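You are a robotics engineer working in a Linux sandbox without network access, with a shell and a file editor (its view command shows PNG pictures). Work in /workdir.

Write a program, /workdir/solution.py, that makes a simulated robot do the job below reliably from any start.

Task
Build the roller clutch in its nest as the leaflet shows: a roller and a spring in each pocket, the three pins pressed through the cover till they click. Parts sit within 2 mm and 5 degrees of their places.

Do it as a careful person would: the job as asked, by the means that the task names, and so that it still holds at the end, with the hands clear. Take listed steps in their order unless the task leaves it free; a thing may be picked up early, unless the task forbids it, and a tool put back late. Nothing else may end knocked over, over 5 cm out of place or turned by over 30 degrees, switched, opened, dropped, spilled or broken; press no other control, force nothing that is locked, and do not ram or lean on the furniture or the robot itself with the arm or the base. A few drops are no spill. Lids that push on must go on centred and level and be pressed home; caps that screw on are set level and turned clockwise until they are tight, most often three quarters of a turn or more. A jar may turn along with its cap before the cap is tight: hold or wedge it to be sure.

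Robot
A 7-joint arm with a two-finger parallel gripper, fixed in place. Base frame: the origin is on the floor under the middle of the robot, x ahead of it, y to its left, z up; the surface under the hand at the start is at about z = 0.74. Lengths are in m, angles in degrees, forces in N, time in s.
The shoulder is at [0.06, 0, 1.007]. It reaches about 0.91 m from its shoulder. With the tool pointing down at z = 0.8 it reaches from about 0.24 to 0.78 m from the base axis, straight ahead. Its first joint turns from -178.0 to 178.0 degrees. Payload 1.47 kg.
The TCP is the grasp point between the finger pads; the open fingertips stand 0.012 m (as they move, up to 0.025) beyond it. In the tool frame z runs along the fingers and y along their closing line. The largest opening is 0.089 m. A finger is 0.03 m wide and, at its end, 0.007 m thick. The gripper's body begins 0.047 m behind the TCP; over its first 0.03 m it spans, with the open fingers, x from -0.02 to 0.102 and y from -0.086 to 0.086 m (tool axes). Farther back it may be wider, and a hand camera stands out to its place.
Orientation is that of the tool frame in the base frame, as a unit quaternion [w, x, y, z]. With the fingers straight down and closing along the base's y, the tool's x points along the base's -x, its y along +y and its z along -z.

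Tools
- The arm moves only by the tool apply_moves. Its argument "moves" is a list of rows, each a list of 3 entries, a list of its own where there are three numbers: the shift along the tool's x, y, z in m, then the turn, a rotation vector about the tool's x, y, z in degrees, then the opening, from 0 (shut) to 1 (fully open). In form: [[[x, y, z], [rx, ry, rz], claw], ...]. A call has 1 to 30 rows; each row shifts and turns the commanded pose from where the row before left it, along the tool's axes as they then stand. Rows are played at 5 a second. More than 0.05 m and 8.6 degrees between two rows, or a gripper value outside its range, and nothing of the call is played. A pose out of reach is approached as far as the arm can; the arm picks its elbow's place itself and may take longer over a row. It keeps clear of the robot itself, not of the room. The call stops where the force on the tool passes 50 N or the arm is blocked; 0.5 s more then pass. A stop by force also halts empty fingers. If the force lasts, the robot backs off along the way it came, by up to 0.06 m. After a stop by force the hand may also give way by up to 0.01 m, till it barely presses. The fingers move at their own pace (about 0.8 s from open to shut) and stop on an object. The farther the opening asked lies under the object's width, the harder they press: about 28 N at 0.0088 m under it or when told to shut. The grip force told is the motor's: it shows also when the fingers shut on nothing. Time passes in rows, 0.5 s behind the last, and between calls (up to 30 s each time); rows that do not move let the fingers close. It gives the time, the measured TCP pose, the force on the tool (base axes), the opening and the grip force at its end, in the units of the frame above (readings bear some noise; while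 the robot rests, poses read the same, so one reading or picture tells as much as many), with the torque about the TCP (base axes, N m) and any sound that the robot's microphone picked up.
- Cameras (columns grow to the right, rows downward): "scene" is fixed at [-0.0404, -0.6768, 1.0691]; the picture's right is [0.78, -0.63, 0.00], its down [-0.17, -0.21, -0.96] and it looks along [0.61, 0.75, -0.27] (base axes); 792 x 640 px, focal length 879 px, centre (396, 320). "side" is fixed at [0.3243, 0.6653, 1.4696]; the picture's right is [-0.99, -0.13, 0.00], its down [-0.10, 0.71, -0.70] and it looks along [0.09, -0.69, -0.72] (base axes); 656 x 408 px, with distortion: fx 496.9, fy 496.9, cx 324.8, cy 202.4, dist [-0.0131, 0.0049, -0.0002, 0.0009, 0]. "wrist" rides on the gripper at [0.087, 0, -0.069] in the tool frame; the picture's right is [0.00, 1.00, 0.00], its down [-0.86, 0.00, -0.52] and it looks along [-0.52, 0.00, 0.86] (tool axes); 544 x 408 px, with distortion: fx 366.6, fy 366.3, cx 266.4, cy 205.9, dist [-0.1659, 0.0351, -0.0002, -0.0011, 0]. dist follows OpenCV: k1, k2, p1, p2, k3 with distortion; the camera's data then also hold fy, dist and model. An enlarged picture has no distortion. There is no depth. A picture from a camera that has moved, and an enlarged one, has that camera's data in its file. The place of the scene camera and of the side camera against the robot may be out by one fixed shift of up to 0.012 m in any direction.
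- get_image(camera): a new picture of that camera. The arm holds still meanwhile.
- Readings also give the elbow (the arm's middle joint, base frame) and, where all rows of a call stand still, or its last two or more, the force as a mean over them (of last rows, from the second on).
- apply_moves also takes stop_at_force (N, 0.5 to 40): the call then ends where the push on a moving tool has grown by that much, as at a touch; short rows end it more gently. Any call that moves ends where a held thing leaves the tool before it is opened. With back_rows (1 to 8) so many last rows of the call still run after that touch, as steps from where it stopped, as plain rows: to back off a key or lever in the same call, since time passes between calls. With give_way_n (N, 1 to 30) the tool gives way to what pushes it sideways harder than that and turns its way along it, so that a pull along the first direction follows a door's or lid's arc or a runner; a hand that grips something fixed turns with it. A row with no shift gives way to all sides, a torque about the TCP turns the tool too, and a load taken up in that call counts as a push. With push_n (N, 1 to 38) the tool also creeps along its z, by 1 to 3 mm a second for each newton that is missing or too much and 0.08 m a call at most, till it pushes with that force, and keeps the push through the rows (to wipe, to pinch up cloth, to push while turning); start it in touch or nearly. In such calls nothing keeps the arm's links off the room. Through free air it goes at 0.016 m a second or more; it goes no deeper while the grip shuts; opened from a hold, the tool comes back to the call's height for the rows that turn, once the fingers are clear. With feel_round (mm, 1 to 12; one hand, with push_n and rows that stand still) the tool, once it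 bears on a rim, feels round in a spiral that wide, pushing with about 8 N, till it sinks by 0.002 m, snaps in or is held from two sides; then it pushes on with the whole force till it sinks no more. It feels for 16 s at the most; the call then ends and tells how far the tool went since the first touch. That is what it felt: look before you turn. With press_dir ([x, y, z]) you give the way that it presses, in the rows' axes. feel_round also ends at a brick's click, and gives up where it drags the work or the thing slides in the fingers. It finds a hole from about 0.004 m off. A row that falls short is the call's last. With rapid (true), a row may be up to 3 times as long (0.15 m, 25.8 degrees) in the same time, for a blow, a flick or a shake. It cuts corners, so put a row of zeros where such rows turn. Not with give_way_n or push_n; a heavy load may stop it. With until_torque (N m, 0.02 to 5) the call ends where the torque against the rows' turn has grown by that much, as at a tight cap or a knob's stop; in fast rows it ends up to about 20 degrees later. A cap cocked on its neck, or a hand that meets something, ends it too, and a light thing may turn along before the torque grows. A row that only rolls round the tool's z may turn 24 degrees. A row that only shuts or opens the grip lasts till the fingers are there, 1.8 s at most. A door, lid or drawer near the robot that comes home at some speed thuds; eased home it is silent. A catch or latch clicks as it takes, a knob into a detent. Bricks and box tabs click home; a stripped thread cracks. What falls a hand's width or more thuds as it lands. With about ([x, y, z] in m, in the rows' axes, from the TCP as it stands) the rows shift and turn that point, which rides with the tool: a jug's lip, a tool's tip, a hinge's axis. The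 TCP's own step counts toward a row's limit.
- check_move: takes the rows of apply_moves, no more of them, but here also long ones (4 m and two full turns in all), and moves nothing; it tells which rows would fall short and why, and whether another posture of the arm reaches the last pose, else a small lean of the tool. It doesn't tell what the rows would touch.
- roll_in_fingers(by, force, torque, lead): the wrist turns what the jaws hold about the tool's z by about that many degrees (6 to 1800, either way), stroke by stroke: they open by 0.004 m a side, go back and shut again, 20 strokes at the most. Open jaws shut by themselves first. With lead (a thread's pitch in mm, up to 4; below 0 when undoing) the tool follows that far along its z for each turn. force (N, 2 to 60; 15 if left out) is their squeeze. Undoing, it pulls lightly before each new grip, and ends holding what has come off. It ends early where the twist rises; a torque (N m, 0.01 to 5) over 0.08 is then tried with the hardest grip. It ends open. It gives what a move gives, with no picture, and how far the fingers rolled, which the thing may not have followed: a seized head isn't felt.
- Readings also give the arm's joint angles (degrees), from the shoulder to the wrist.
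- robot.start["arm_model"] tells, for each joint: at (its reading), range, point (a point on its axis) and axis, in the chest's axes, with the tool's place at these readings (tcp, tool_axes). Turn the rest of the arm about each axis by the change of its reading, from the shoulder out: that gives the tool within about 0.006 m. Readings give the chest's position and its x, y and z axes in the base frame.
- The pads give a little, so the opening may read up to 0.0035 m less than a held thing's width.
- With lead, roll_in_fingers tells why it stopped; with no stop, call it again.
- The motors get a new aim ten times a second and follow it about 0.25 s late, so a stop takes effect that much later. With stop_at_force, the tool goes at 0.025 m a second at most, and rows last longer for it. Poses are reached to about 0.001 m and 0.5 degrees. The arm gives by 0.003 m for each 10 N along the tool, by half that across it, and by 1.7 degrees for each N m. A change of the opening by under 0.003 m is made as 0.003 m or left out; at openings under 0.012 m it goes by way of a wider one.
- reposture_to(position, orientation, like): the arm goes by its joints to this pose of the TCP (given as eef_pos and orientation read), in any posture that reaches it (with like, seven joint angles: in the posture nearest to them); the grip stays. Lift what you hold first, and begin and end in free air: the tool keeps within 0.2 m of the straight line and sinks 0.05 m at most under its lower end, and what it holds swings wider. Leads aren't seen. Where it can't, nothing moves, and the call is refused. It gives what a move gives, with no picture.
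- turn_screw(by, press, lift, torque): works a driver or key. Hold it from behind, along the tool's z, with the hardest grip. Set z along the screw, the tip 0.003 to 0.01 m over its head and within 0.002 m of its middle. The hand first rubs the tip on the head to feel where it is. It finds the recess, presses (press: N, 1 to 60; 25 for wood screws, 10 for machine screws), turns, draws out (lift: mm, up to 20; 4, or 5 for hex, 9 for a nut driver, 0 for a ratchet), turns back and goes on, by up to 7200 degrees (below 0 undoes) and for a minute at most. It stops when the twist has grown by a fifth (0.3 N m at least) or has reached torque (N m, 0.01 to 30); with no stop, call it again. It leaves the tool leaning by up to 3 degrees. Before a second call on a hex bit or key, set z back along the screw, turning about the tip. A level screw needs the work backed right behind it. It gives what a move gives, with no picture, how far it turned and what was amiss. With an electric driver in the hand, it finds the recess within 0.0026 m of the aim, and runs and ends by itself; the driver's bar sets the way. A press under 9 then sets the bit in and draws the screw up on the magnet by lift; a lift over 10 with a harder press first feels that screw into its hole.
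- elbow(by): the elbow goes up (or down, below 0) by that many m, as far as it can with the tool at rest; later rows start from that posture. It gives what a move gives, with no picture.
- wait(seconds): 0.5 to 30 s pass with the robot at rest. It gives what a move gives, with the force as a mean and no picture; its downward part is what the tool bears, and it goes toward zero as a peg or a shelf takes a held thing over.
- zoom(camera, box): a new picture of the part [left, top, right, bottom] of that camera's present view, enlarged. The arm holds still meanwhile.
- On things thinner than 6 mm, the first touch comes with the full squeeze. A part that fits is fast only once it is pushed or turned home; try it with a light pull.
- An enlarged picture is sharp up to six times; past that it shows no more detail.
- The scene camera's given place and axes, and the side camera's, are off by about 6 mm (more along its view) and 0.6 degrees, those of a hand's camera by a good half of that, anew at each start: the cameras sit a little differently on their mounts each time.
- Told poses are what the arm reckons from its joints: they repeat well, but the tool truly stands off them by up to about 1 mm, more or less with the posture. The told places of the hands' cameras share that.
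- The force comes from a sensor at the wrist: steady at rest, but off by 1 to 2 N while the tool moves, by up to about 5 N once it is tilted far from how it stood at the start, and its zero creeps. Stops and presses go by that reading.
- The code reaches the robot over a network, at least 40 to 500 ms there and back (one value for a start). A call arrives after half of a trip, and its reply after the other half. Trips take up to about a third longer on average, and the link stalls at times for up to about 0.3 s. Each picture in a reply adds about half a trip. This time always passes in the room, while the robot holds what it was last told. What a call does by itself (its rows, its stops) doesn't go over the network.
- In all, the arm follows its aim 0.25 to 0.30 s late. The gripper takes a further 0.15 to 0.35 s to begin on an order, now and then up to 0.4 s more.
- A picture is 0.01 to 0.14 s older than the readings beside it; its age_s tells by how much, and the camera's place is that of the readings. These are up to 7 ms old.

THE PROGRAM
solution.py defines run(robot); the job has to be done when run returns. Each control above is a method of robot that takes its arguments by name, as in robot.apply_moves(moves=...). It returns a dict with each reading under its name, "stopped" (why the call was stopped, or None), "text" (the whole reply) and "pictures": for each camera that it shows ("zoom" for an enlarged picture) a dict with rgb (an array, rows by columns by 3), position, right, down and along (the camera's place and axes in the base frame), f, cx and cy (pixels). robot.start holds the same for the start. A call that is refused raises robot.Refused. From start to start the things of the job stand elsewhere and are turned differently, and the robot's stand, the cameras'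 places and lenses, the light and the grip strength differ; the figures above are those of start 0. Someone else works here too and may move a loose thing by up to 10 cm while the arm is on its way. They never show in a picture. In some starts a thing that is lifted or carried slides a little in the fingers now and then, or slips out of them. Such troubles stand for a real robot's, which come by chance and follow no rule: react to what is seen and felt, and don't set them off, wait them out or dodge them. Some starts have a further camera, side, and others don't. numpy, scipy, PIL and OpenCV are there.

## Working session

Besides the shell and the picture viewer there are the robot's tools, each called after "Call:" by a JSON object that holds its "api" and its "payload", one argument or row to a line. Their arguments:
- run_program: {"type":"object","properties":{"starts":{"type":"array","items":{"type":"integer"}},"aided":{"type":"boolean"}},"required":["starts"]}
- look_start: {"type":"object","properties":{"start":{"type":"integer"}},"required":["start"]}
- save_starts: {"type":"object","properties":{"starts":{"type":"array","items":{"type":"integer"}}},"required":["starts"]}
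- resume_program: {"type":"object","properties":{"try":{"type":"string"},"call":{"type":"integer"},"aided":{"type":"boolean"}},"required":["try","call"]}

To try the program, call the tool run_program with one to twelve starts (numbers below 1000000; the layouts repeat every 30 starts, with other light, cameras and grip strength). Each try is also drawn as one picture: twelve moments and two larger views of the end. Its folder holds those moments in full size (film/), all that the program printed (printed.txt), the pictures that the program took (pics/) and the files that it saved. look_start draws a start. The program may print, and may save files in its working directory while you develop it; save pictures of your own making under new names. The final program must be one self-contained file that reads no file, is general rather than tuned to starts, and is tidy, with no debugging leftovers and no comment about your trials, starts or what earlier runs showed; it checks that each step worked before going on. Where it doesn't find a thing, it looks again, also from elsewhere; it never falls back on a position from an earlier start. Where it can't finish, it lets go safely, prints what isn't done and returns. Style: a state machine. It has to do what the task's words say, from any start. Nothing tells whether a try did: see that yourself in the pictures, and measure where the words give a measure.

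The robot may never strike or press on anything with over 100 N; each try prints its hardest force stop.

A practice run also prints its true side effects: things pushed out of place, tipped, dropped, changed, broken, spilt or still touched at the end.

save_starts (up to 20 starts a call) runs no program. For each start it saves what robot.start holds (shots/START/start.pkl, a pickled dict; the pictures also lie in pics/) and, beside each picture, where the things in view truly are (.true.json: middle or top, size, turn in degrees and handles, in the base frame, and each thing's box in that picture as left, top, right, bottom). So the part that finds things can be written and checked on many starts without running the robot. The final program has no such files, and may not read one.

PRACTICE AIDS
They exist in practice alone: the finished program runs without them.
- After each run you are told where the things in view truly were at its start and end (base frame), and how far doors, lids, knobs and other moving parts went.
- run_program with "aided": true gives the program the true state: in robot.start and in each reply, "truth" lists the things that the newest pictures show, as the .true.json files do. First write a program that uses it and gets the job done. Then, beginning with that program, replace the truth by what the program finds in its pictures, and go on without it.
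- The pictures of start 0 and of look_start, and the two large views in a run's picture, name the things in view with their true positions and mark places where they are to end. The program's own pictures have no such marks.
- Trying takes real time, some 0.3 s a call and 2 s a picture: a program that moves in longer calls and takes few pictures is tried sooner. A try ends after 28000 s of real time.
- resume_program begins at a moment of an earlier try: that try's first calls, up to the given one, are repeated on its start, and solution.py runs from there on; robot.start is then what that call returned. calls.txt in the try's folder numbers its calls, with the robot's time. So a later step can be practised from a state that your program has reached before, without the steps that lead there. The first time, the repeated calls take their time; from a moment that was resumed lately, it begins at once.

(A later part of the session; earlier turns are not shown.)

Call:
{"api": "run_program", "payload": {
  "starts": [6,9,11,12,8,1,14,15,16,17,18,19],
  "aided": true
}}

```text
start 6: the simulator could not run this start; take another

start 9: the program ran to its end; ended at 866 s after 531 calls; force stops 0; side effects: none; picture: runs/016_start9/film.png
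truly, at the start (base frame, m): clutch roller middle [0.394, 0.244, 0.749], turned -119.0 degrees; accordion spring middle [0.721, 0.29, 0.749], turned 88.0 degrees; clutch roller middle [0.431, 0.274, 0.749], turned 69.0 degrees; accordion spring middle [0.532, 0.456, 0.749], turned 120.0 degrees; clutch roller middle [0.459, 0.436, 0.749], turned 53.0 degrees; accordion spring middle [0.501, 0.17, 0.749], turned -98.0 degrees; clutch roller middle [0.408, 0.137, 0.749], turned 59.0 degrees; accordion spring middle [0.445, 0.352, 0.749], turned 113.0 degrees; clutch roller middle [0.51, 0.103, 0.749], turned -178.0 degrees; accordion spring middle [0.569, 0.038, 0.749], turned -32.0 degrees; clutch roller middle [0.449, -0.041, 0.749], turned 56.0 degrees; accordion spring middle [0.779, 0.162, 0.749], turned 97.0 degrees; bronze thrust ring middle [0.506, -0.139, 0.744], turned -153.0 degrees; inner race middle [0.565, -0.286, 0.757], turned -24.0 degrees; clutch cover middle [0.633, -0.072, 0.748], turned 105.0 degrees; locking pin middle [0.518, -0.06, 0.752], turned -169.0 degrees
truly, at the end (base frame, m): clutch roller middle [0.592, 0.134, 0.773], turned 168.0 degrees; accordion spring middle [0.629, 0.089, 0.773], turned -91.0 degrees; clutch roller middle [0.644, 0.104, 0.773], turned -4.0 degrees; accordion spring middle [0.607, 0.151, 0.773], turned 93.0 degrees; clutch roller middle [0.618, 0.089, 0.773], turned 90.0 degrees; accordion spring middle [0.587, 0.125, 0.773], turned 150.0 degrees; clutch roller middle [0.592, 0.104, 0.773], turned 71.0 degrees; accordion spring middle [0.65, 0.113, 0.773], turned -28.0 degrees; clutch roller middle [0.644, 0.134, 0.773], turned -154.0 degrees; accordion spring middle [0.64, 0.144, 0.773], turned 29.0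 degrees; clutch roller middle [0.619, 0.149, 0.773], turned 147.0 degrees; accordion spring middle [0.597, 0.095, 0.773], turned -150.0 degrees; bronze thrust ring middle [0.618, 0.12, 0.76], turned -119.0 degrees; inner race middle [0.618, 0.119, 0.781], turned 17.0 degrees; clutch cover middle [0.618, 0.12, 0.793], turned 149.0 degrees; locking pin middle [0.577, 0.114, 0.787], turned -150.0 degrees
The clutch is built.

start 11: the simulator could not run this start; take another

start 12: the simulator could not run this start; take another

start 8: the program ran to its end; ended at 1116 s after 710 calls; force stops 0; side effects: none; picture: runs/016_start8/film.png
truly, at the start (base frame, m): clutch roller middle [0.749, 0.164, 0.749], turned 125.0 degrees; accordion spring middle [0.43, 0.084, 0.749], turned 80.0 degrees; clutch roller middle [0.786, 0.191, 0.749], turned -8.0 degrees; accordion spring middle [0.711, 0.095, 0.749], turned -22.0 degrees; clutch roller middle [0.378, 0.251, 0.749], turned -166.0 degrees; accordion spring middle [0.429, 0.258, 0.749], turned 163.0 degrees; clutch roller middle [0.538, -0.16, 0.749], turned -42.0 degrees; accordion spring middle [0.694, 0.026, 0.749], turned -105.0 degrees; clutch roller middle [0.451, 0.01, 0.749], turned -7.0 degrees; accordion spring middle [0.414, 0.114, 0.749], turned 152.0 degrees; clutch roller middle [0.711, 0.197, 0.749], turned -144.0 degrees; accordion spring middle [0.66, -0.081, 0.749], turned 50.0 degrees; bronze thrust ring middle [0.571, -0.468, 0.744], turned -130.0 degrees; inner race middle [0.421, -0.457, 0.757], turned 81.0 degrees; clutch cover middle [0.461, -0.285, 0.748], turned 157.0 degrees; locking pin middle [0.55, -0.258, 0.752], turned -127.0 degrees
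truly, at the end (base frame, m): clutch roller middle [0.595, -0.044, 0.773], turned 72.0 degrees; accordion spring middle [0.6, -0.035, 0.773], turned 150.0 degrees; clutch roller middle [0.569, 0.0, 0.773], turned -111.0 degrees; accordion spring middle [0.547, -0.055, 0.773], turned 31.0 degrees; clutch roller middle [0.542, -0.046, 0.773], turned -172.0 degrees; accordion spring middle [0.558, 0.001, 0.773], turned 93.0 degrees; clutch roller middle [0.594, -0.015, 0.773], turned 11.0 degrees; accordion spring middle [0.537, -0.023, 0.773], turned 150.0 degrees; clutch roller middle [0.568, -0.061, 0.773], turned 85.0 degrees; accordion spring middle [0.589, -0.005, 0.773], turned -151.0 degrees; clutch roller middle [0.542, -0.015, 0.773], turned 170.0 degrees; accordion spring middle [0.579, -0.061, 0.773], turned 91.0 degrees; bronze thrust ring middle [0.568, -0.03, 0.76], turned -93.0 degrees; inner race middle [0.569, -0.03, 0.781], turned 130.0 degrees; clutch cover middle [0.568, -0.03, 0.793], turned 150.0 degrees; locking pin middle [0.527, -0.036, 0.787], turned -87.0 degrees
approach: the ring cannot be grasped where it is
approach: the race is not where it was seen
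carry: the part slipped out of the fingers
The clutch is built.

start 1: the program ran to its end; ended at 2058 s after 1205 calls; force stops 0; side effects: none; picture: runs/016_start1/film.png
truly, at the start (base frame, m): clutch roller middle [0.406, 0.254, 0.749], turned 108.0 degrees; accordion spring middle [0.475, 0.301, 0.749], turned -85.0 degrees; clutch roller middle [0.7, 0.258, 0.746], turned 41.0 degrees; accordion spring middle [0.438, 0.454, 0.749], turned 30.0 degrees; clutch roller middle [0.616, 0.015, 0.749], turned 126.0 degrees; accordion spring middle [0.776, 0.285, 0.749], turned 45.0 degrees; clutch roller middle [0.446, 0.223, 0.749], turned 169.0 degrees; accordion spring middle [0.65, 0.17, 0.749], turned -12.0 degrees; clutch roller middle [0.477, 0.222, 0.749], turned -18.0 degrees; accordion spring middle [0.457, 0.405, 0.749], turned -127.0 degrees; clutch roller middle [0.349, 0.249, 0.749], turned -166.0 degrees; accordion spring middle [0.408, 0.308, 0.749], turned 148.0 degrees; bronze thrust ring middle [0.684, 0.294, 0.744], turned -168.0 degrees; inner race middle [0.459, -0.007, 0.757], turned 65.0 degrees; clutch cover middle [0.4, 0.107, 0.748], turned -28.0 degrees; locking pin middle [0.621, -0.075, 0.752], turned -145.0 degrees
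truly, at the end (base frame, m): clutch roller middle [0.568, 0.09, 0.773], turned 155.0 degrees; accordion spring middle [0.475, 0.301, 0.749], turned -85.0 degrees; clutch roller middle [0.569, -0.021, 0.746], turned 88.0 degrees; accordion spring middle [0.438, 0.454, 0.749], turned 30.0 degrees; clutch roller middle [0.542, 0.105, 0.773], turned 152.0 degrees; accordion spring middle [0.776, 0.285, 0.749], turned 45.0 degrees; clutch roller middle [0.542, 0.135, 0.773], turned 112.0 degrees; accordion spring middle [0.65, 0.17, 0.749], turned -12.0 degrees; clutch roller middle [0.534, 0.175, 0.758], turned -169.0 degrees; accordion spring middle [0.457, 0.405, 0.749], turned -127.0 degrees; clutch roller middle [0.568, 0.15, 0.773], turned -110.0 degrees; accordion spring middle [0.408, 0.308, 0.749], turned 148.0 degrees; bronze thrust ring middle [0.568, 0.12, 0.76], turned 67.0 degrees; inner race middle [0.568, 0.12, 0.781], turned 79.0 degrees; clutch cover middle [0.4, 0.107, 0.748], turned -28.0 degrees; locking pin middle [0.621, -0.075, 0.752], turned -145.0 degrees
approach: the arm fell short
pick: the fingers met something on their way down to the roller
carry: the part slipped out of the fingers
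set_down: the part slipped out of the fingers
No roller can be found and fetched.
Not done: roller, roller, spring, spring, spring, spring, spring, spring, cover, pin, pin, pin

start 14: the program ran to its end; ended at 1655 s after 1044 calls; force stops 0; side effects: none; picture: runs/016_start14/film.png
truly, at the start (base frame, m): clutch roller middle [0.747, 0.329, 0.749], turned -80.0 degrees; accordion spring middle [0.342, 0.229, 0.749], turned 38.0 degrees; clutch roller middle [0.553, 0.5, 0.749], turned 52.0 degrees; accordion spring middle [0.68, 0.093, 0.749], turned -115.0 degrees; clutch roller middle [0.426, 0.184, 0.749], turned -119.0 degrees; accordion spring middle [0.67, 0.327, 0.749], turned -55.0 degrees; clutch roller middle [0.482, 0.529, 0.749], turned 170.0 degrees; accordion spring middle [0.649, 0.198, 0.749], turned -103.0 degrees; clutch roller middle [0.391, 0.193, 0.749], turned 18.0 degrees; accordion spring middle [0.714, 0.233, 0.749], turned 34.0 degrees; clutch roller middle [0.66, 0.237, 0.749], turned -66.0 degrees; accordion spring middle [0.714, 0.341, 0.749], turned -54.0 degrees; bronze thrust ring middle [0.421, 0.079, 0.744], turned -13.0 degrees; inner race middle [0.446, -0.174, 0.757], turned 40.0 degrees; clutch cover middle [0.609, -0.017, 0.748], turned -55.0 degrees; locking pin middle [0.432, -0.031, 0.752], turned -137.0 degrees
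truly, at the end (base frame, m): clutch roller middle [0.568, 0.139, 0.773], turned -8.0 degrees; accordion spring middle [0.342, 0.229, 0.749], turned 38.0 degrees; clutch roller middle [0.568, 0.2, 0.773], turned -135.0 degrees; accordion spring middle [0.68, 0.093, 0.749], turned -115.0 degrees; clutch roller middle [0.594, 0.154, 0.773], turned -176.0 degrees; accordion spring middle [0.67, 0.327, 0.749], turned -55.0 degrees; clutch roller middle [0.482, 0.529, 0.749], turned 170.0 degrees; accordion spring middle [0.649, 0.198, 0.749], turned -103.0 degrees; clutch roller middle [0.542, 0.154, 0.773], turned 16.0 degrees; accordion spring middle [0.714, 0.233, 0.749], turned 34.0 degrees; clutch roller middle [0.542, 0.185, 0.773], turned -148.0 degrees; accordion spring middle [0.714, 0.341, 0.749], turned -54.0 degrees; bronze thrust ring middle [0.568, 0.17, 0.76], turned -5.0 degrees; inner race middle [0.568, 0.17, 0.781], turned 78.0 degrees; clutch cover middle [0.609, -0.017, 0.748], turned -55.0 degrees; locking pin middle [0.432, -0.031, 0.752], turned -137.0 degrees
approach: the roller is not where it was seen
approach: the roller is not where it was seen
approach: the roller is not where it was seen
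approach: the roller is not where it was seen
No roller can be found and fetched.
Not done: roller, spring, spring, spring, spring, spring, spring, cover, pin, pin, pin

start 15: the program did not end by itself; ended at 70 s after 74 calls; force stops 0; side effects: none; picture: runs/016_start15/film.png
truly, at the start (base frame, m): clutch roller middle [0.45, 0.267, 0.749], turned -81.0 degrees; accordion spring middle [0.401, 0.083, 0.749], turned 12.0 degrees; clutch roller middle [0.46, -0.04, 0.749], turned 104.0 degrees; accordion spring middle [0.67, 0.15, 0.749], turned 92.0 degrees; clutch roller middle [0.689, 0.309, 0.749], turned -158.0 degrees; accordion spring middle [0.703, 0.227, 0.749], turned -2.0 degrees; clutch roller middle [0.515, 0.402, 0.749], turned 67.0 degrees; accordion spring middle [0.563, -0.043, 0.749], turned -158.0 degrees; clutch roller middle [0.709, 0.02, 0.749], turned -47.0 degrees; accordion spring middle [0.725, 0.087, 0.749], turned -41.0 degrees; clutch roller middle [0.737, 0.167, 0.749], turned 17.0 degrees; accordion spring middle [0.458, 0.07, 0.749], turned -139.0 degrees; bronze thrust ring middle [0.532, -0.106, 0.744], turned -91.0 degrees; inner race middle [0.444, -0.225, 0.757], turned 39.0 degrees; clutch cover middle [0.681, -0.076, 0.748], turned 5.0 degrees; locking pin middle [0.659, -0.322, 0.752], turned -103.0 degrees
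truly, at the end (base frame, m): clutch roller middle [0.45, 0.267, 0.749], turned -81.0 degrees; accordion spring middle [0.401, 0.083, 0.749], turned 12.0 degrees; clutch roller middle [0.46, -0.04, 0.749], turned 104.0 degrees; accordion spring middle [0.67, 0.15, 0.749], turned 92.0 degrees; clutch roller middle [0.689, 0.309, 0.749], turned -158.0 degrees; accordion spring middle [0.703, 0.227, 0.749], turned -2.0 degrees; clutch roller middle [0.515, 0.402, 0.749], turned 67.0 degrees; accordion spring middle [0.563, -0.043, 0.749], turned -158.0 degrees; clutch roller middle [0.709, 0.02, 0.749], turned -47.0 degrees; accordion spring middle [0.725, 0.087, 0.749], turned -41.0 degrees; clutch roller middle [0.737, 0.167, 0.749], turned 17.0 degrees; accordion spring middle [0.458, 0.07, 0.749], turned -139.0 degrees; bronze thrust ring middle [0.532, -0.106, 0.744], turned -91.0 degrees; inner race middle [0.444, -0.225, 0.757], turned 39.0 degrees; clutch cover middle [0.681, -0.076, 0.748], turned 5.0 degrees; locking pin middle [0.659, -0.322, 0.752], turned -103.0 degrees

start 16: the program ran to its end; ended at 578 s after 325 calls; force stops 0; side effects: none; picture: runs/016_start16/film.png
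truly, at the start (base frame, m): clutch roller middle [0.4, 0.105, 0.749], turned 33.0 degrees; accordion spring middle [0.666, 0.284, 0.749], turned -76.0 degrees; clutch roller middle [0.39, 0.195, 0.749], turned -111.0 degrees; accordion spring middle [0.551, 0.402, 0.749], turned -167.0 degrees; clutch roller middle [0.363, 0.238, 0.749], turned -134.0 degrees; accordion spring middle [0.46, 0.225, 0.749], turned 179.0 degrees; clutch roller middle [0.716, 0.282, 0.749], turned -143.0 degrees; accordion spring middle [0.425, 0.069, 0.749], turned -48.0 degrees; clutch roller middle [0.438, 0.333, 0.749], turned 175.0 degrees; accordion spring middle [0.474, 0.179, 0.749], turned -67.0 degrees; clutch roller middle [0.667, 0.249, 0.749], turned -136.0 degrees; accordion spring middle [0.546, -0.041, 0.749], turned 35.0 degrees; bronze thrust ring middle [0.706, 0.154, 0.744], turned -43.0 degrees; inner race middle [0.731, 0.044, 0.757], turned 42.0 degrees; clutch cover middle [0.432, -0.353, 0.748], turned 141.0 degrees; locking pin middle [0.478, -0.072, 0.752], turned -166.0 degrees
truly, at the end (base frame, m): clutch roller middle [0.4, 0.105, 0.749], turned 33.0 degrees; accordion spring middle [0.666, 0.284, 0.749], turned -76.0 degrees; clutch roller middle [0.39, 0.195, 0.749], turned -111.0 degrees; accordion spring middle [0.551, 0.402, 0.749], turned -167.0 degrees; clutch roller middle [0.363, 0.238, 0.749], turned -134.0 degrees; accordion spring middle [0.46, 0.225, 0.749], turned 179.0 degrees; clutch roller middle [0.716, 0.282, 0.749], turned -143.0 degrees; accordion spring middle [0.425, 0.069, 0.749], turned -48.0 degrees; clutch roller middle [0.438, 0.333, 0.749], turned 175.0 degrees; accordion spring middle [0.474, 0.179, 0.749], turned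 -67.0 degrees; clutch roller middle [0.667, 0.249, 0.749], turned -136.0 degrees; accordion spring middle [0.546, -0.041, 0.749], turned 35.0 degrees; bronze thrust ring middle [0.706, 0.154, 0.744], turned -43.0 degrees; inner race middle [0.731, 0.044, 0.757], turned 42.0 degrees; clutch cover middle [0.432, -0.353, 0.748], turned 141.0 degrees; locking pin middle [0.478, -0.072, 0.752], turned -166.0 degrees
calibrate: the arm fell short
calibrate: the arm fell short
calibrate: the housing is not clearly seen
calibrate: the arm fell short
approach: the ring cannot be grasped where it is
approach: the ring cannot be grasped where it is
Not done: ring, race, roller, roller, roller, roller, roller, roller, spring, spring, spring, spring, spring, spring, cover, pin, pin, pin

start 17: the program ran to its end; ended at 708 s after 434 calls; force stops 0; side effects: none; picture: runs/016_start17/film.png
truly, at the start (base frame, m): clutch roller middle [0.511, 0.065, 0.749], turned -65.0 degrees; accordion spring middle [0.696, 0.158, 0.749], turned 42.0 degrees; clutch roller middle [0.676, 0.26, 0.749], turned 116.0 degrees; accordion spring middle [0.703, 0.078, 0.749], turned -52.0 degrees; clutch roller middle [0.749, 0.041, 0.749], turned -122.0 degrees; accordion spring middle [0.489, 0.286, 0.749], turned 157.0 degrees; clutch roller middle [0.338, 0.154, 0.749], turned -66.0 degrees; accordion spring middle [0.738, 0.138, 0.749], turned 65.0 degrees; clutch roller middle [0.65, 0.06, 0.749], turned 109.0 degrees; accordion spring middle [0.437, 0.109, 0.749], turned -4.0 degrees; clutch roller middle [0.466, 0.094, 0.749], turned -171.0 degrees; accordion spring middle [0.439, -0.055, 0.749], turned 28.0 degrees; bronze thrust ring middle [0.701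, -0.016, 0.744], turned 79.0 degrees; inner race middle [0.376, -0.066, 0.757], turned -51.0 degrees; clutch cover middle [0.704, -0.128, 0.748], turned 16.0 degrees; locking pin middle [0.519, -0.164, 0.752], turned -156.0 degrees
truly, at the end (base frame, m): clutch roller middle [0.511, 0.065, 0.749], turned -65.0 degrees; accordion spring middle [0.696, 0.158, 0.749], turned 42.0 degrees; clutch roller middle [0.676, 0.26, 0.749], turned 116.0 degrees; accordion spring middle [0.703, 0.078, 0.749], turned -52.0 degrees; clutch roller middle [0.749, 0.041, 0.749], turned -122.0 degrees; accordion spring middle [0.489, 0.286, 0.749], turned 157.0 degrees; clutch roller middle [0.338, 0.154, 0.749], turned -66.0 degrees; accordion spring middle [0.738, 0.138, 0.749], turned 65.0 degrees; clutch roller middle [0.65, 0.06, 0.749], turned 109.0 degrees; accordion spring middle [0.437, 0.109, 0.749], turned -4.0 degrees; clutch roller middle [0.466, 0.094, 0.749], turned -171.0 degrees; accordion spring middle [0.439, -0.055, 0.749], turned 28.0 degrees; bronze thrust ring middle [0.701, -0.016, 0.744], turned 79.0 degrees; inner race middle [0.376, -0.066, 0.757], turned -51.0 degrees; clutch cover middle [0.704, -0.128, 0.748], turned 16.0 degrees; locking pin middle [0.519, -0.164, 0.752], turned -156.0 degrees
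calibrate: the housing is not clearly seen
calibrate: the arm fell short
calibrate: the arm fell short
approach: the ring cannot be grasped where it is
approach: the ring cannot be grasped where it is
pick: the fingers closed to 0.0 mm, not on the ring
Not done: ring, race, roller, roller, roller, roller, roller, roller, spring, spring, spring, spring, spring, spring, cover, pin, pin, pin

start 18: the program ran to its end; ended at 2187 s after 1236 calls; force stops 0; side effects: none; picture: runs/016_start18/film.png
truly, at the start (base frame, m): clutch roller middle [0.687, 0.336, 0.749], turned -114.0 degrees; accordion spring middle [0.404, 0.388, 0.749], turned 116.0 degrees; clutch roller middle [0.365, 0.22, 0.749], turned -5.0 degrees; accordion spring middle [0.463, 0.162, 0.749], turned -140.0 degrees; clutch roller middle [0.452, 0.071, 0.749], turned -28.0 degrees; accordion spring middle [0.438, 0.252, 0.749], turned -120.0 degrees; clutch roller middle [0.389, 0.126, 0.749], turned 66.0 degrees; accordion spring middle [0.46, 0.116, 0.749], turned -39.0 degrees; clutch roller middle [0.718, 0.199, 0.749], turned 41.0 degrees; accordion spring middle [0.419, 0.321, 0.749], turned 60.0 degrees; clutch roller middle [0.674, -0.074, 0.749], turned 59.0 degrees; accordion spring middle [0.666, 0.216, 0.749], turned -158.0 degrees; bronze thrust ring middle [0.357, -0.051, 0.744], turned 110.0 degrees; inner race middle [0.512, -0.045, 0.757], turned 80.0 degrees; clutch cover middle [0.667, -0.168, 0.748], turned 150.0 degrees; locking pin middle [0.725, 0.016, 0.752], turned -172.0 degrees
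truly, at the end (base frame, m): clutch roller middle [0.569, 0.1, 0.773], turned 130.0 degrees; accordion spring middle [0.579, 0.039, 0.773], turned 91.0 degrees; clutch roller middle [0.569, 0.039, 0.773], turned 51.0 degrees; accordion spring middle [0.463, 0.162, 0.749], turned -140.0 degrees; clutch roller middle [0.542, 0.054, 0.773], turned -11.0 degrees; accordion spring middle [0.44, 0.236, 0.744], turned -58.0 degrees; clutch roller middle [0.594, 0.084, 0.773], turned 68.0 degrees; accordion spring middle [0.547, 0.045, 0.773], turned 31.0 degrees; clutch roller middle [0.594, 0.054, 0.773], turned -54.0 degrees; accordion spring middle [0.558, 0.1, 0.773], turned -89.0 degrees; clutch roller middle [0.542, 0.085, 0.773], turned 37.0 degrees; accordion spring middle [0.536, 0.075, 0.773], turned 150.0 degrees; bronze thrust ring middle [0.568, 0.07, 0.76], turned 133.0 degrees; inner race middle [0.568, 0.07, 0.781], turned 98.0 degrees; clutch cover middle [0.667, -0.168, 0.748], turned 150.0 degrees; locking pin middle [0.725, 0.016, 0.752], turned -172.0 degrees
calibrate: the arm fell short
carry: the part slipped out of the fingers
set_down: the part slipped out of the fingers
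No spring can be found and fetched.
Not done: spring, spring, cover, pin, pin, pin

start 19: the simulator could not run this start; take another
```

```bash
cd /workdir && ls runs | grep 016; python3 dev/sum.py 016; tail -5 runs/016_start15/log.txt; cat runs/016_start15/printed.txt; free -m; df -h /workdir
```

```text
016_start1
016_start11
016_start12
016_start14
016_start15
016_start16
016_start17
016_start18
016_start19
016_start6
016_start8
016_start9
== 016_start1 cpu 243 done 6 clock 2057.4
  
  !ring0#74 approach the arm fell short [shift roller6 p0] [erect roller6 p63] 
  !roller6#260 pick the fingers met something on their way down to the roller [unwind] 
  !roller6#336 carry the part slipped [stray roller [595.4 106.9 41.3] y61 t85 s0.30] [shift roller6 p0] [shift roller6 p0] [shift roller6 p0] [shift roller6 p0] [shift roller6 p0] [shift roller6 p0] [shift roller6 p0] [shift roller6 p0] [shift roller6 p0] [shift roller6 p0] [shift roller6 p0] [shift roller6 p0] [shift roller6 p0] [shift roller6 p0] [shift roller6 p0] [shift roller6 p0] [shift roller6 p0] [shift roller6 p0] [shift roller6 p0] [shift roller6 p0] [shift roller6 p0] [shift roller6 p0] [shift roller6 p0] [shift roller6 p0] [shift roller6 p0] [shift roller6 p0] [shift roller6 p0] [shift roller6 p0] [shift roller6 p0] [shift roller6 p0] 
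  !roller6#787 set_down the part slipped [stray roller [595.2 107.3 41.5] y61 t85 s0.30] [shift roller6 p0] [shift roller6 p0] [shift roller6 p0] [shift roller6 p0] [shift roller6 p0] [shift roller6 p0] [shift roller6 p0] [shift roller6 p0] [shift roller6 p0] [shift roller6 p0] [shift roller6 p0] [shift roller6 p0] [shift roller6 p0] [shift roller6 p0] [shift roller6 p0] [shift roller6 p0] [shift roller6 p0] [shift roller6 p0] [shift roller6 p0] [shift roller6 p0] [shift roller6 p0] [shift roller6 p0] [shift roller6 p0] [shift roller6 p0] [shift roller6 p0] [shift roller6 p0] [shift roller6 p0]
  t 0.4 -0.2 -0.4 -0. | yaw | snaps 0
== 016_start11 CUT survey #28 ring0
  
  t | yaw | snaps 0
== 016_start12 CUT survey #28 ring0
  
  t | yaw | snaps 0
== 016_start14 cpu 431 done 7 clock 1654.7
  [shift roller5 p20] [unseen roller7#212] [unseen roller7#216] [unseen roller7#216] [unseen roller7#216] [unseen roller7#216] [unseen roller7#216] [unseen roller7#216] [stray roller [592.3 184.2 42. ] y24 t86 s0.32] [unseen roller7#269] [unseen roller7#273] [unseen roller7#277] [unseen roller7#277] [unseen roller7#277] [unseen roller7#277] [unseen roller7#277] [unseen roller7#277] [MISSED roller [482 529 9 ] r370 y170 0 t0] [unseen roller7#333] 
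  !roller7#333 approach the roller is not where it was seen [unseen roller7#346] [unseen roller7#346] [unseen roller7#346] [unseen roller7#346] [unseen roller7#346] [unseen roller7#346] [stray roller [592.3 184.1 41.9] y24 t86 s0.30] [unseen roller7#401] [unseen roller7#405] [unseen roller7#409] [unseen roller7#413] [unseen roller7#417] [unseen roller7#421] [stray roller [592.3 184. 41.9] y24 t86 s0.32] [MISSED roller [482 529 9 ] r369 y170 0 t0] [MISSED spring [649 198 9 ] r86 y-103 0 t0] [unseen roller7#480] [unseen roller7#484] [unseen roller7#488] [unseen roller7#492] [unseen roller7#496] [unseen roller7#500] [unseen roller7#504] [unseen roller7#508] [unseen roller7#512] [unseen roller7#516] [unseen roller7#520] [unseen roller7#524] [stray roller [592.5 183.9 42. ] y26 t85 s0.35] [unseen roller7#583] [unseen roller7#587] [unseen roller7#591] [unseen roller7#595] [unseen roller7#599] [unseen roller7#607] [unseen roller7#611] [unseen roller7#615] [unseen roller7#619] [unseen roller7#623] [unseen roller7#627] [unseen roller7#631] [unseen roller7#635] [unseen roller7#639] [unseen roller7#639] [unseen roller7#639] [unseen roller7#639] [unseen roller7#639] [unseen roller7#639] [stray roller [592.1 184.5 41.7] y24 t86 s0.30] [unseen roller7#690] [unseen roller7#694] [unseen roller7#698] [unseen roller7#702] [unseen roller7#706] [unseen roller7#711] [unseen roller7#715] [unseen roller7#719] [unseen roller7#723] [unwind] [unseen roller7#727] [unseen roller7#727] [unseen roller7#727] [unseen roller7#727] [unseen roller7#727] [unseen roller7#727] [stray roller [592.3 184.2 42.2] y24 t86 s0.30] [MISSED roller [482 529 9 ] r369 y170 0 t0] [unseen roller7#784] 
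  !roller7#784 approach the roller is not where it was seen [stray roller [592.4 184.1 42. ] y25 t86 s0.32] [unseen roller7#852] [unseen roller7#856] [unseen roller7#860] [unseen roller7#864] [unseen roller7#868] [unseen roller7#872] [unseen roller7#876] [unseen roller7#880] [unseen roller7#884] [unseen roller7#888] 
  !roller7#888 approach the roller is not where it was seen [stray roller [592.3 184. 41.8] y25 t86 s0.31] [MISSED roller [482 529 9 ] r369 y170 0 t0] [unseen roller7#961] [unseen roller7#965] [unseen roller7#970] 
  !roller7#970 approach the roller is not where it was seen [stray roller [592.3 184. 42. ] y24 t87 s0.31] [unseen roller7#1039]
  t -0. 0. 0.4 -0.2 -0.6 | yaw | snaps 0
== 016_start15 CUT survey #23 ring0
  [unwind]
  t | yaw | snaps 0
== 016_start16 cpu 199 done 0 clock 578.3
  
  !ring0#4 calibrate the arm fell short 
  !ring0#19 calibrate the arm fell short 
  !ring0#34 calibrate the housing is not clearly seen 
  !ring0#58 calibrate the arm fell short [unwind] [unseen ring0#93] [unseen ring0#93] [unseen ring0#93] [unseen ring0#93] [unseen ring0#93] [unseen ring0#93] [unseen ring0#93] [unseen ring0#93] [unseen ring0#93] [unseen ring0#93] [unseen ring0#93] [unseen ring0#93] [MISSED roller [390 195 9 ] r221 y-111 0 t0] [MISSED spring [460 225 9 ] r194 y179 0 t0] [MISSED spring [425 69 9 ] r143 y-48 0 t0] [MISSED cover [ 432 -353 8 ] r439 y141 0 t0] 
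  !ring0#144 approach the ring cannot be grasped where it is [unseen ring0#152] [unseen ring0#152] [unseen ring0#152] [unseen ring0#152] [unseen ring0#152] [unseen ring0#152] [unseen ring0#152] [unseen ring0#152] [unseen ring0#152] [unseen ring0#152] [unseen ring0#152] [MISSED roller [400 105 9 ] r173 y33 0 t0] [MISSED roller [390 195 9 ] r221 y-111 0 t0] [MISSED spring [551 402 9 ] r338 y-167 0 t0] [MISSED roller [363 238 9 ] r269 y-134 0 t0] [MISSED spring [474 179 9 ] r148 y-67 0 t0] [MISSED race [731 44 17 ] r164 y42 0 t0] [MISSED cover [ 432 -353 8 ] r439 y141 0 t0] [unseen ring0#207] [unseen ring0#207] [unseen ring0#207] [unseen ring0#207] [unseen ring0#207] [unseen ring0#207] [unseen ring0#207] [unseen ring0#207] [unseen ring0#207] [unseen ring0#207] [unseen ring0#207] [unseen ring0#207] [MISSED roller [400 105 9 ] r173 y33 0 t0] [MISSED race [731 44 17 ] r164 y42 0 t0] [MISSED cover [ 432 -353 8 ] r439 y141 0 t0] [unseen ring0#263] [unseen ring0#263] [unseen ring0#263] [unseen ring0#263] [unseen ring0#263] [unseen ring0#263] [unseen ring0#263] [unseen ring0#263] [unseen ring0#263] [unseen ring0#263] [unseen ring0#263] [unseen ring0#263] [MISSED roller [400 105 9 ] r173 y33 0 t0] [MISSED roller [390 195 9 ] r221 y-111 0 t0] [MISSED roller [363 238 9 ] r269 y-134 0 t0] [MISSED spring [460 225 9 ] r194 y179 0 t0] [MISSED race [731 44 17 ] r164 y42 0 t0] [MISSED cover [ 432 -353 8 ] r439 y141 0 t0] [MISSED pin [478 -72 12 ] r164 y-166 0 t0] 
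  !ring0#318 approach the ring cannot be grasped where it is
  t | yaw | snaps 0
== 016_start17 cpu 325 done 0 clock 707.9
  
  !ring0#4 calibrate the housing is not clearly seen 
  !ring0#27 calibrate the arm fell short 
  !ring0#42 calibrate the arm fell short [unwind] [unseen ring0#79] [unseen ring0#79] [unseen ring0#79] [unseen ring0#79] [unseen ring0#79] [unseen ring0#79] [unseen ring0#79] [unseen ring0#79] [unseen ring0#79] [unseen ring0#79] [unseen ring0#79] [unseen ring0#79] [unseen ring0#79] [unseen ring0#79] [unseen ring0#79] [unseen ring0#79] [unseen ring0#79] [unseen ring0#79] [MISSED roller [511 65 9 ] r115 y-65 0 t0] [MISSED roller [749 41 9 ] r197 y-122 0 t0] [MISSED race [376 -66 17 ] r193 y-51 0 t0] [MISSED pin [ 519 -164 12 ] r138 y-156 0 t0] 
  !ring0#130 approach the ring cannot be grasped where it is [unseen ring0#138] [unseen ring0#138] [unseen ring0#138] [unseen ring0#138] [unseen ring0#138] [unseen ring0#138] [unseen ring0#138] [unseen ring0#138] [unseen ring0#138] [unseen ring0#138] [unseen ring0#138] [unseen ring0#138] [unseen ring0#138] [unseen ring0#138] [unseen ring0#138] [unseen ring0#138] [unseen ring0#138] [unseen ring0#138] [MISSED spring [489 286 9 ] r330 y157 0 t0] [MISSED roller [650 60 9 ] r126 y109 0 t0] [MISSED spring [439 -55 9 ] r129 y28 0 t0] [MISSED cover [ 704 -128 8 ] r166 y16 0 t0] [MISSED pin [ 519 -164 12 ] r138 y-156 0 t0] [unseen ring0#193] [unseen ring0#193] [unseen ring0#193] [unseen ring0#193] [unseen ring0#193] [unseen ring0#193] [unseen ring0#193] [unseen ring0#193] [unseen ring0#193] [unseen ring0#193] [unseen ring0#193] [unseen ring0#193] [unseen ring0#193] [unseen ring0#193] [unseen ring0#193] [unseen ring0#193] [unseen ring0#193] [unseen ring0#193] [MISSED roller [749 41 9 ] r197 y-122 0 t0] [MISSED roller [338 154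 9 ] r297 y-66 0 t0] [MISSED spring [738 138 9 ] r243 y65 0 t0] [MISSED roller [650 60 9 ] r126 y109 0 t0] [MISSED race [376 -66 17 ] r193 y-51 0 t0] [MISSED pin [ 519 -164 12 ] r138 y-156 0 t0] 
  !ring0#249 approach the ring cannot be grasped where it is [unseen ring0#257] [unseen ring0#257] [unseen ring0#257] [unseen ring0#257] [unseen ring0#257] [unseen ring0#257] [unseen ring0#257] [unseen ring0#257] [unseen ring0#257] [unseen ring0#257] [unseen ring0#257] [unseen ring0#257] [unseen ring0#257] [unseen ring0#257] [unseen ring0#257] [unseen ring0#257] [unseen ring0#257] [unseen ring0#257] [MISSED roller [511 65 9 ] r115 y-65 0 t0] [MISSED roller [466 94 9 ] r164 y-171 0 t0] [MISSED race [376 -66 17 ] r193 y-51 0 t0] [MISSED pin [ 519 -164 12 ] r138 y-156 0 t0] [unseen ring0#313] [unseen ring0#313] [unseen ring0#313] [unseen ring0#313] [unseen ring0#313] [unseen ring0#313] [unseen ring0#313] [unseen ring0#313] [unseen ring0#313] [unseen ring0#313] [unseen ring0#313] [unseen ring0#313] [unseen ring0#313] [unseen ring0#313] [unseen ring0#313] [unseen ring0#313] [unseen ring0#313] [unseen ring0#313] [MISSED roller [511 65 9 ] r115 y-65 0 t0] [MISSED roller [749 41 9 ] r197 y-122 0 t0] [MISSED roller [650 60 9 ] r126 y109 0 t0] [MISSED race [376 -66 17 ] r193 y-51 0 t0] [MISSED pin [ 519 -164 12 ] r138 y-156 0 t0] [unseen ring0#369] [unseen ring0#369] [unseen ring0#369] [unseen ring0#369] [unseen ring0#369] [unseen ring0#369] [unseen ring0#369] [unseen ring0#369] [unseen ring0#369] [unseen ring0#369] [unseen ring0#369] [unseen ring0#369] [MISSED roller [511 65 9 ] r115 y-65 0 t0] [MISSED roller [749 41 9 ] r197 y-122 0 t0] [MISSED roller [650 60 9 ] r126 y109 0 t0] [MISSED spring [437 109 9 ] r194 y-4 0 t0] [MISSED roller [466 94 9 ] r164 y-171 0 t0] [MISSED race [376 -66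 17 ] r193 y-51 0 t0] [unseen ring0#424] [erect ring0 p18] 
  !ring0#428 pick the fingers closed to 0.0 mm, not on the ring
  t | yaw | snaps 0
== 016_start18 cpu 187 done 12 clock 2186.6
  
  !ring0#4 calibrate the arm fell short [unwind] [unseen ring0#47] [unseen ring0#47] [unseen ring0#47] [unseen ring0#47] [unseen ring0#47] [unseen ring0#47] [shift roller2 p0] [spring11 0.,0. slant] 
  !spring12#338 carry the part slipped [unseen spring12#349] [unseen spring12#349] [unseen spring12#349] [unseen spring12#349] [unseen spring12#349] [unseen spring12#349] [stray spring [579.7 38.8 52.4] y93 t0 s0.32] [shift spring12 p0] [slid spring12#411 x0.4 z-0.8 r-33 s0.74 true[ 0.3 0.5 -0.9] t90] [shift spring12 p0] [shift spring12 p0] [shift spring12 p0] [shift spring12 p0] [shift spring12 p0] [shift spring12 p0] [shift spring12 p0] [shift spring12 p0] [shift spring12 p0] [shift spring12 p0] [shift spring12 p0] [shift spring12 p0] [shift spring12 p0] [shift spring12 p0] [shift spring12 p0] [shift spring12 p0] [shift spring12 p0] [shift spring12 p0] [shift spring12 p0] [shift spring12 p0] [shift spring12 p0] [shift spring12 p0] [shift spring12 p0] [shift spring12 p0] [shift spring12 p0] [shift spring12 p0] [shift spring12 p0] [shift spring12 p0] [shift spring12 p0] [shift spring12 p0] [shift spring12 p0] [shift spring12 p0] [shift spring12 p0] [shift spring12 p0] [shift spring12 p0] [shift spring12 p0] [shift spring12 p0] [slid spring12#893 x-2.3 z-1.0 r-1 s0.40 true[ 0.1 -0.2 -1. ] t90] [shift spring12 p0] [shift spring12 p0] 
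  !spring12#921 set_down the part slipped [unseen spring12#932] [unseen spring12#932] [unseen spring12#932] [unseen spring12#932] [unseen spring12#932] [unseen spring12#932] [stray spring [579.6 38.9 52.6] y93 t0 s0.34] [shift spring12 p0] [shift spring12 p0] [shift spring12 p0] [shift spring12 p0] [shift spring12 p0] [shift spring12 p0] [shift spring12 p0] [shift spring12 p0] [shift spring12 p0] [shift spring12 p0] [shift spring12 p0] [shift spring12 p0] [shift spring12 p0] [shift spring12 p0] [shift spring12 p0] [shift spring12 p0] [shift spring12 p0] [shift spring12 p0] [shift spring12 p0]
  t -0.6 -0.3 0.6 1.3 -0.2 -0.4 | yaw -1.1(1) -1.0(-0) 0.6(1) -0.2(1) | snaps 0
== 016_start19 CUT survey #24 ring0
  
  t | yaw | snaps 0
== 016_start6 CUT survey #24 ring0
  
  t | yaw | snaps 0
== 016_start8 cpu 212 done 18 clock 1116.1
  [unwind] 
  !ring0#74 approach the ring cannot be grasped where it is [unseen race1#157] 
  !race1#157 approach the race is not where it was seen 
  !race1#228 carry the part slipped [shift roller2 p10] [roller2 -0.8,-0.] [shift roller6 p10] [shift spring10 p0]
  t -0.2 -0.6 0.7 -0. 1. 0.1 | yaw 1.5(4) -0.6(1) 0.0(2) -0.1(2) -0.3(1) -1.6(-0) 0.8(-36) | snaps 3
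== 016_start9 cpu 91 done 18 clock 866.4
  [shift spring8 p0] [shift spring10 p20] [shift spring11 p10] [spring11 -0.8,-0.] [pin15 0.8,-0.] [shift pin17 p20]
  t -0. 0.5 0.8 -0.3 -0.2 0.6 | yaw 2.0(4) -0.9(1) -0.4(1) -0.3(0) 1.0(2) -1.1(0) -0.8(-40) | snaps 3
   #60 t59.9 apply_moves n5 {'rapid': True} p[456.2 339.5 250.4] e[1.  0.7 1. ] w25.6 F[-0.4, -0.1, 0.2] J[20, -2, 19, 120, 1, 44, 0] 
   #63 t61.9 apply_moves n4 {'rapid': True} p[593.9 351.  242.1] e[ 1.2 -1.4  0.8] w25.6 F[-0.5, -0.5, 0.7] J[18, 16, 15, 102, -7, 37, 4] 
   #66 t64.0 apply_moves n5 {'rapid': True} p[674.  170.7 240.7] e[-1.2 -0.7 -0.6] w25.6 F[-0.6, -0.3, 0.5] J[8, 16, 8, 103, -3, 36, 2] 
   #69 t66.8 apply_moves n5 {'rapid': True} p[696.7 -26.7 239.5] e[-1.5 -0.3 -1.8] w25.6 F[-0.7, -0.6, 0.4] J[-2, 16, 0, 103, 0, 36, 0] 
   #72 t69.9 apply_moves n5 {'rapid': True} p[ 657.7 -220.9  239.6] e[-1.4  0.6 -1.7] w25.6 F[-1.0, -0.7, 0.0] J[-13, 16, -7, 103, 3, 36, -1] 
               total        used        free      shared  buff/cache   available
Mem:            3984         367        3551          13         298        3617
Swap:              0           0           0
Filesystem      Size  Used Avail Use% Mounted on
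/dev/vda        252G  3.7G   78G   5% /
```

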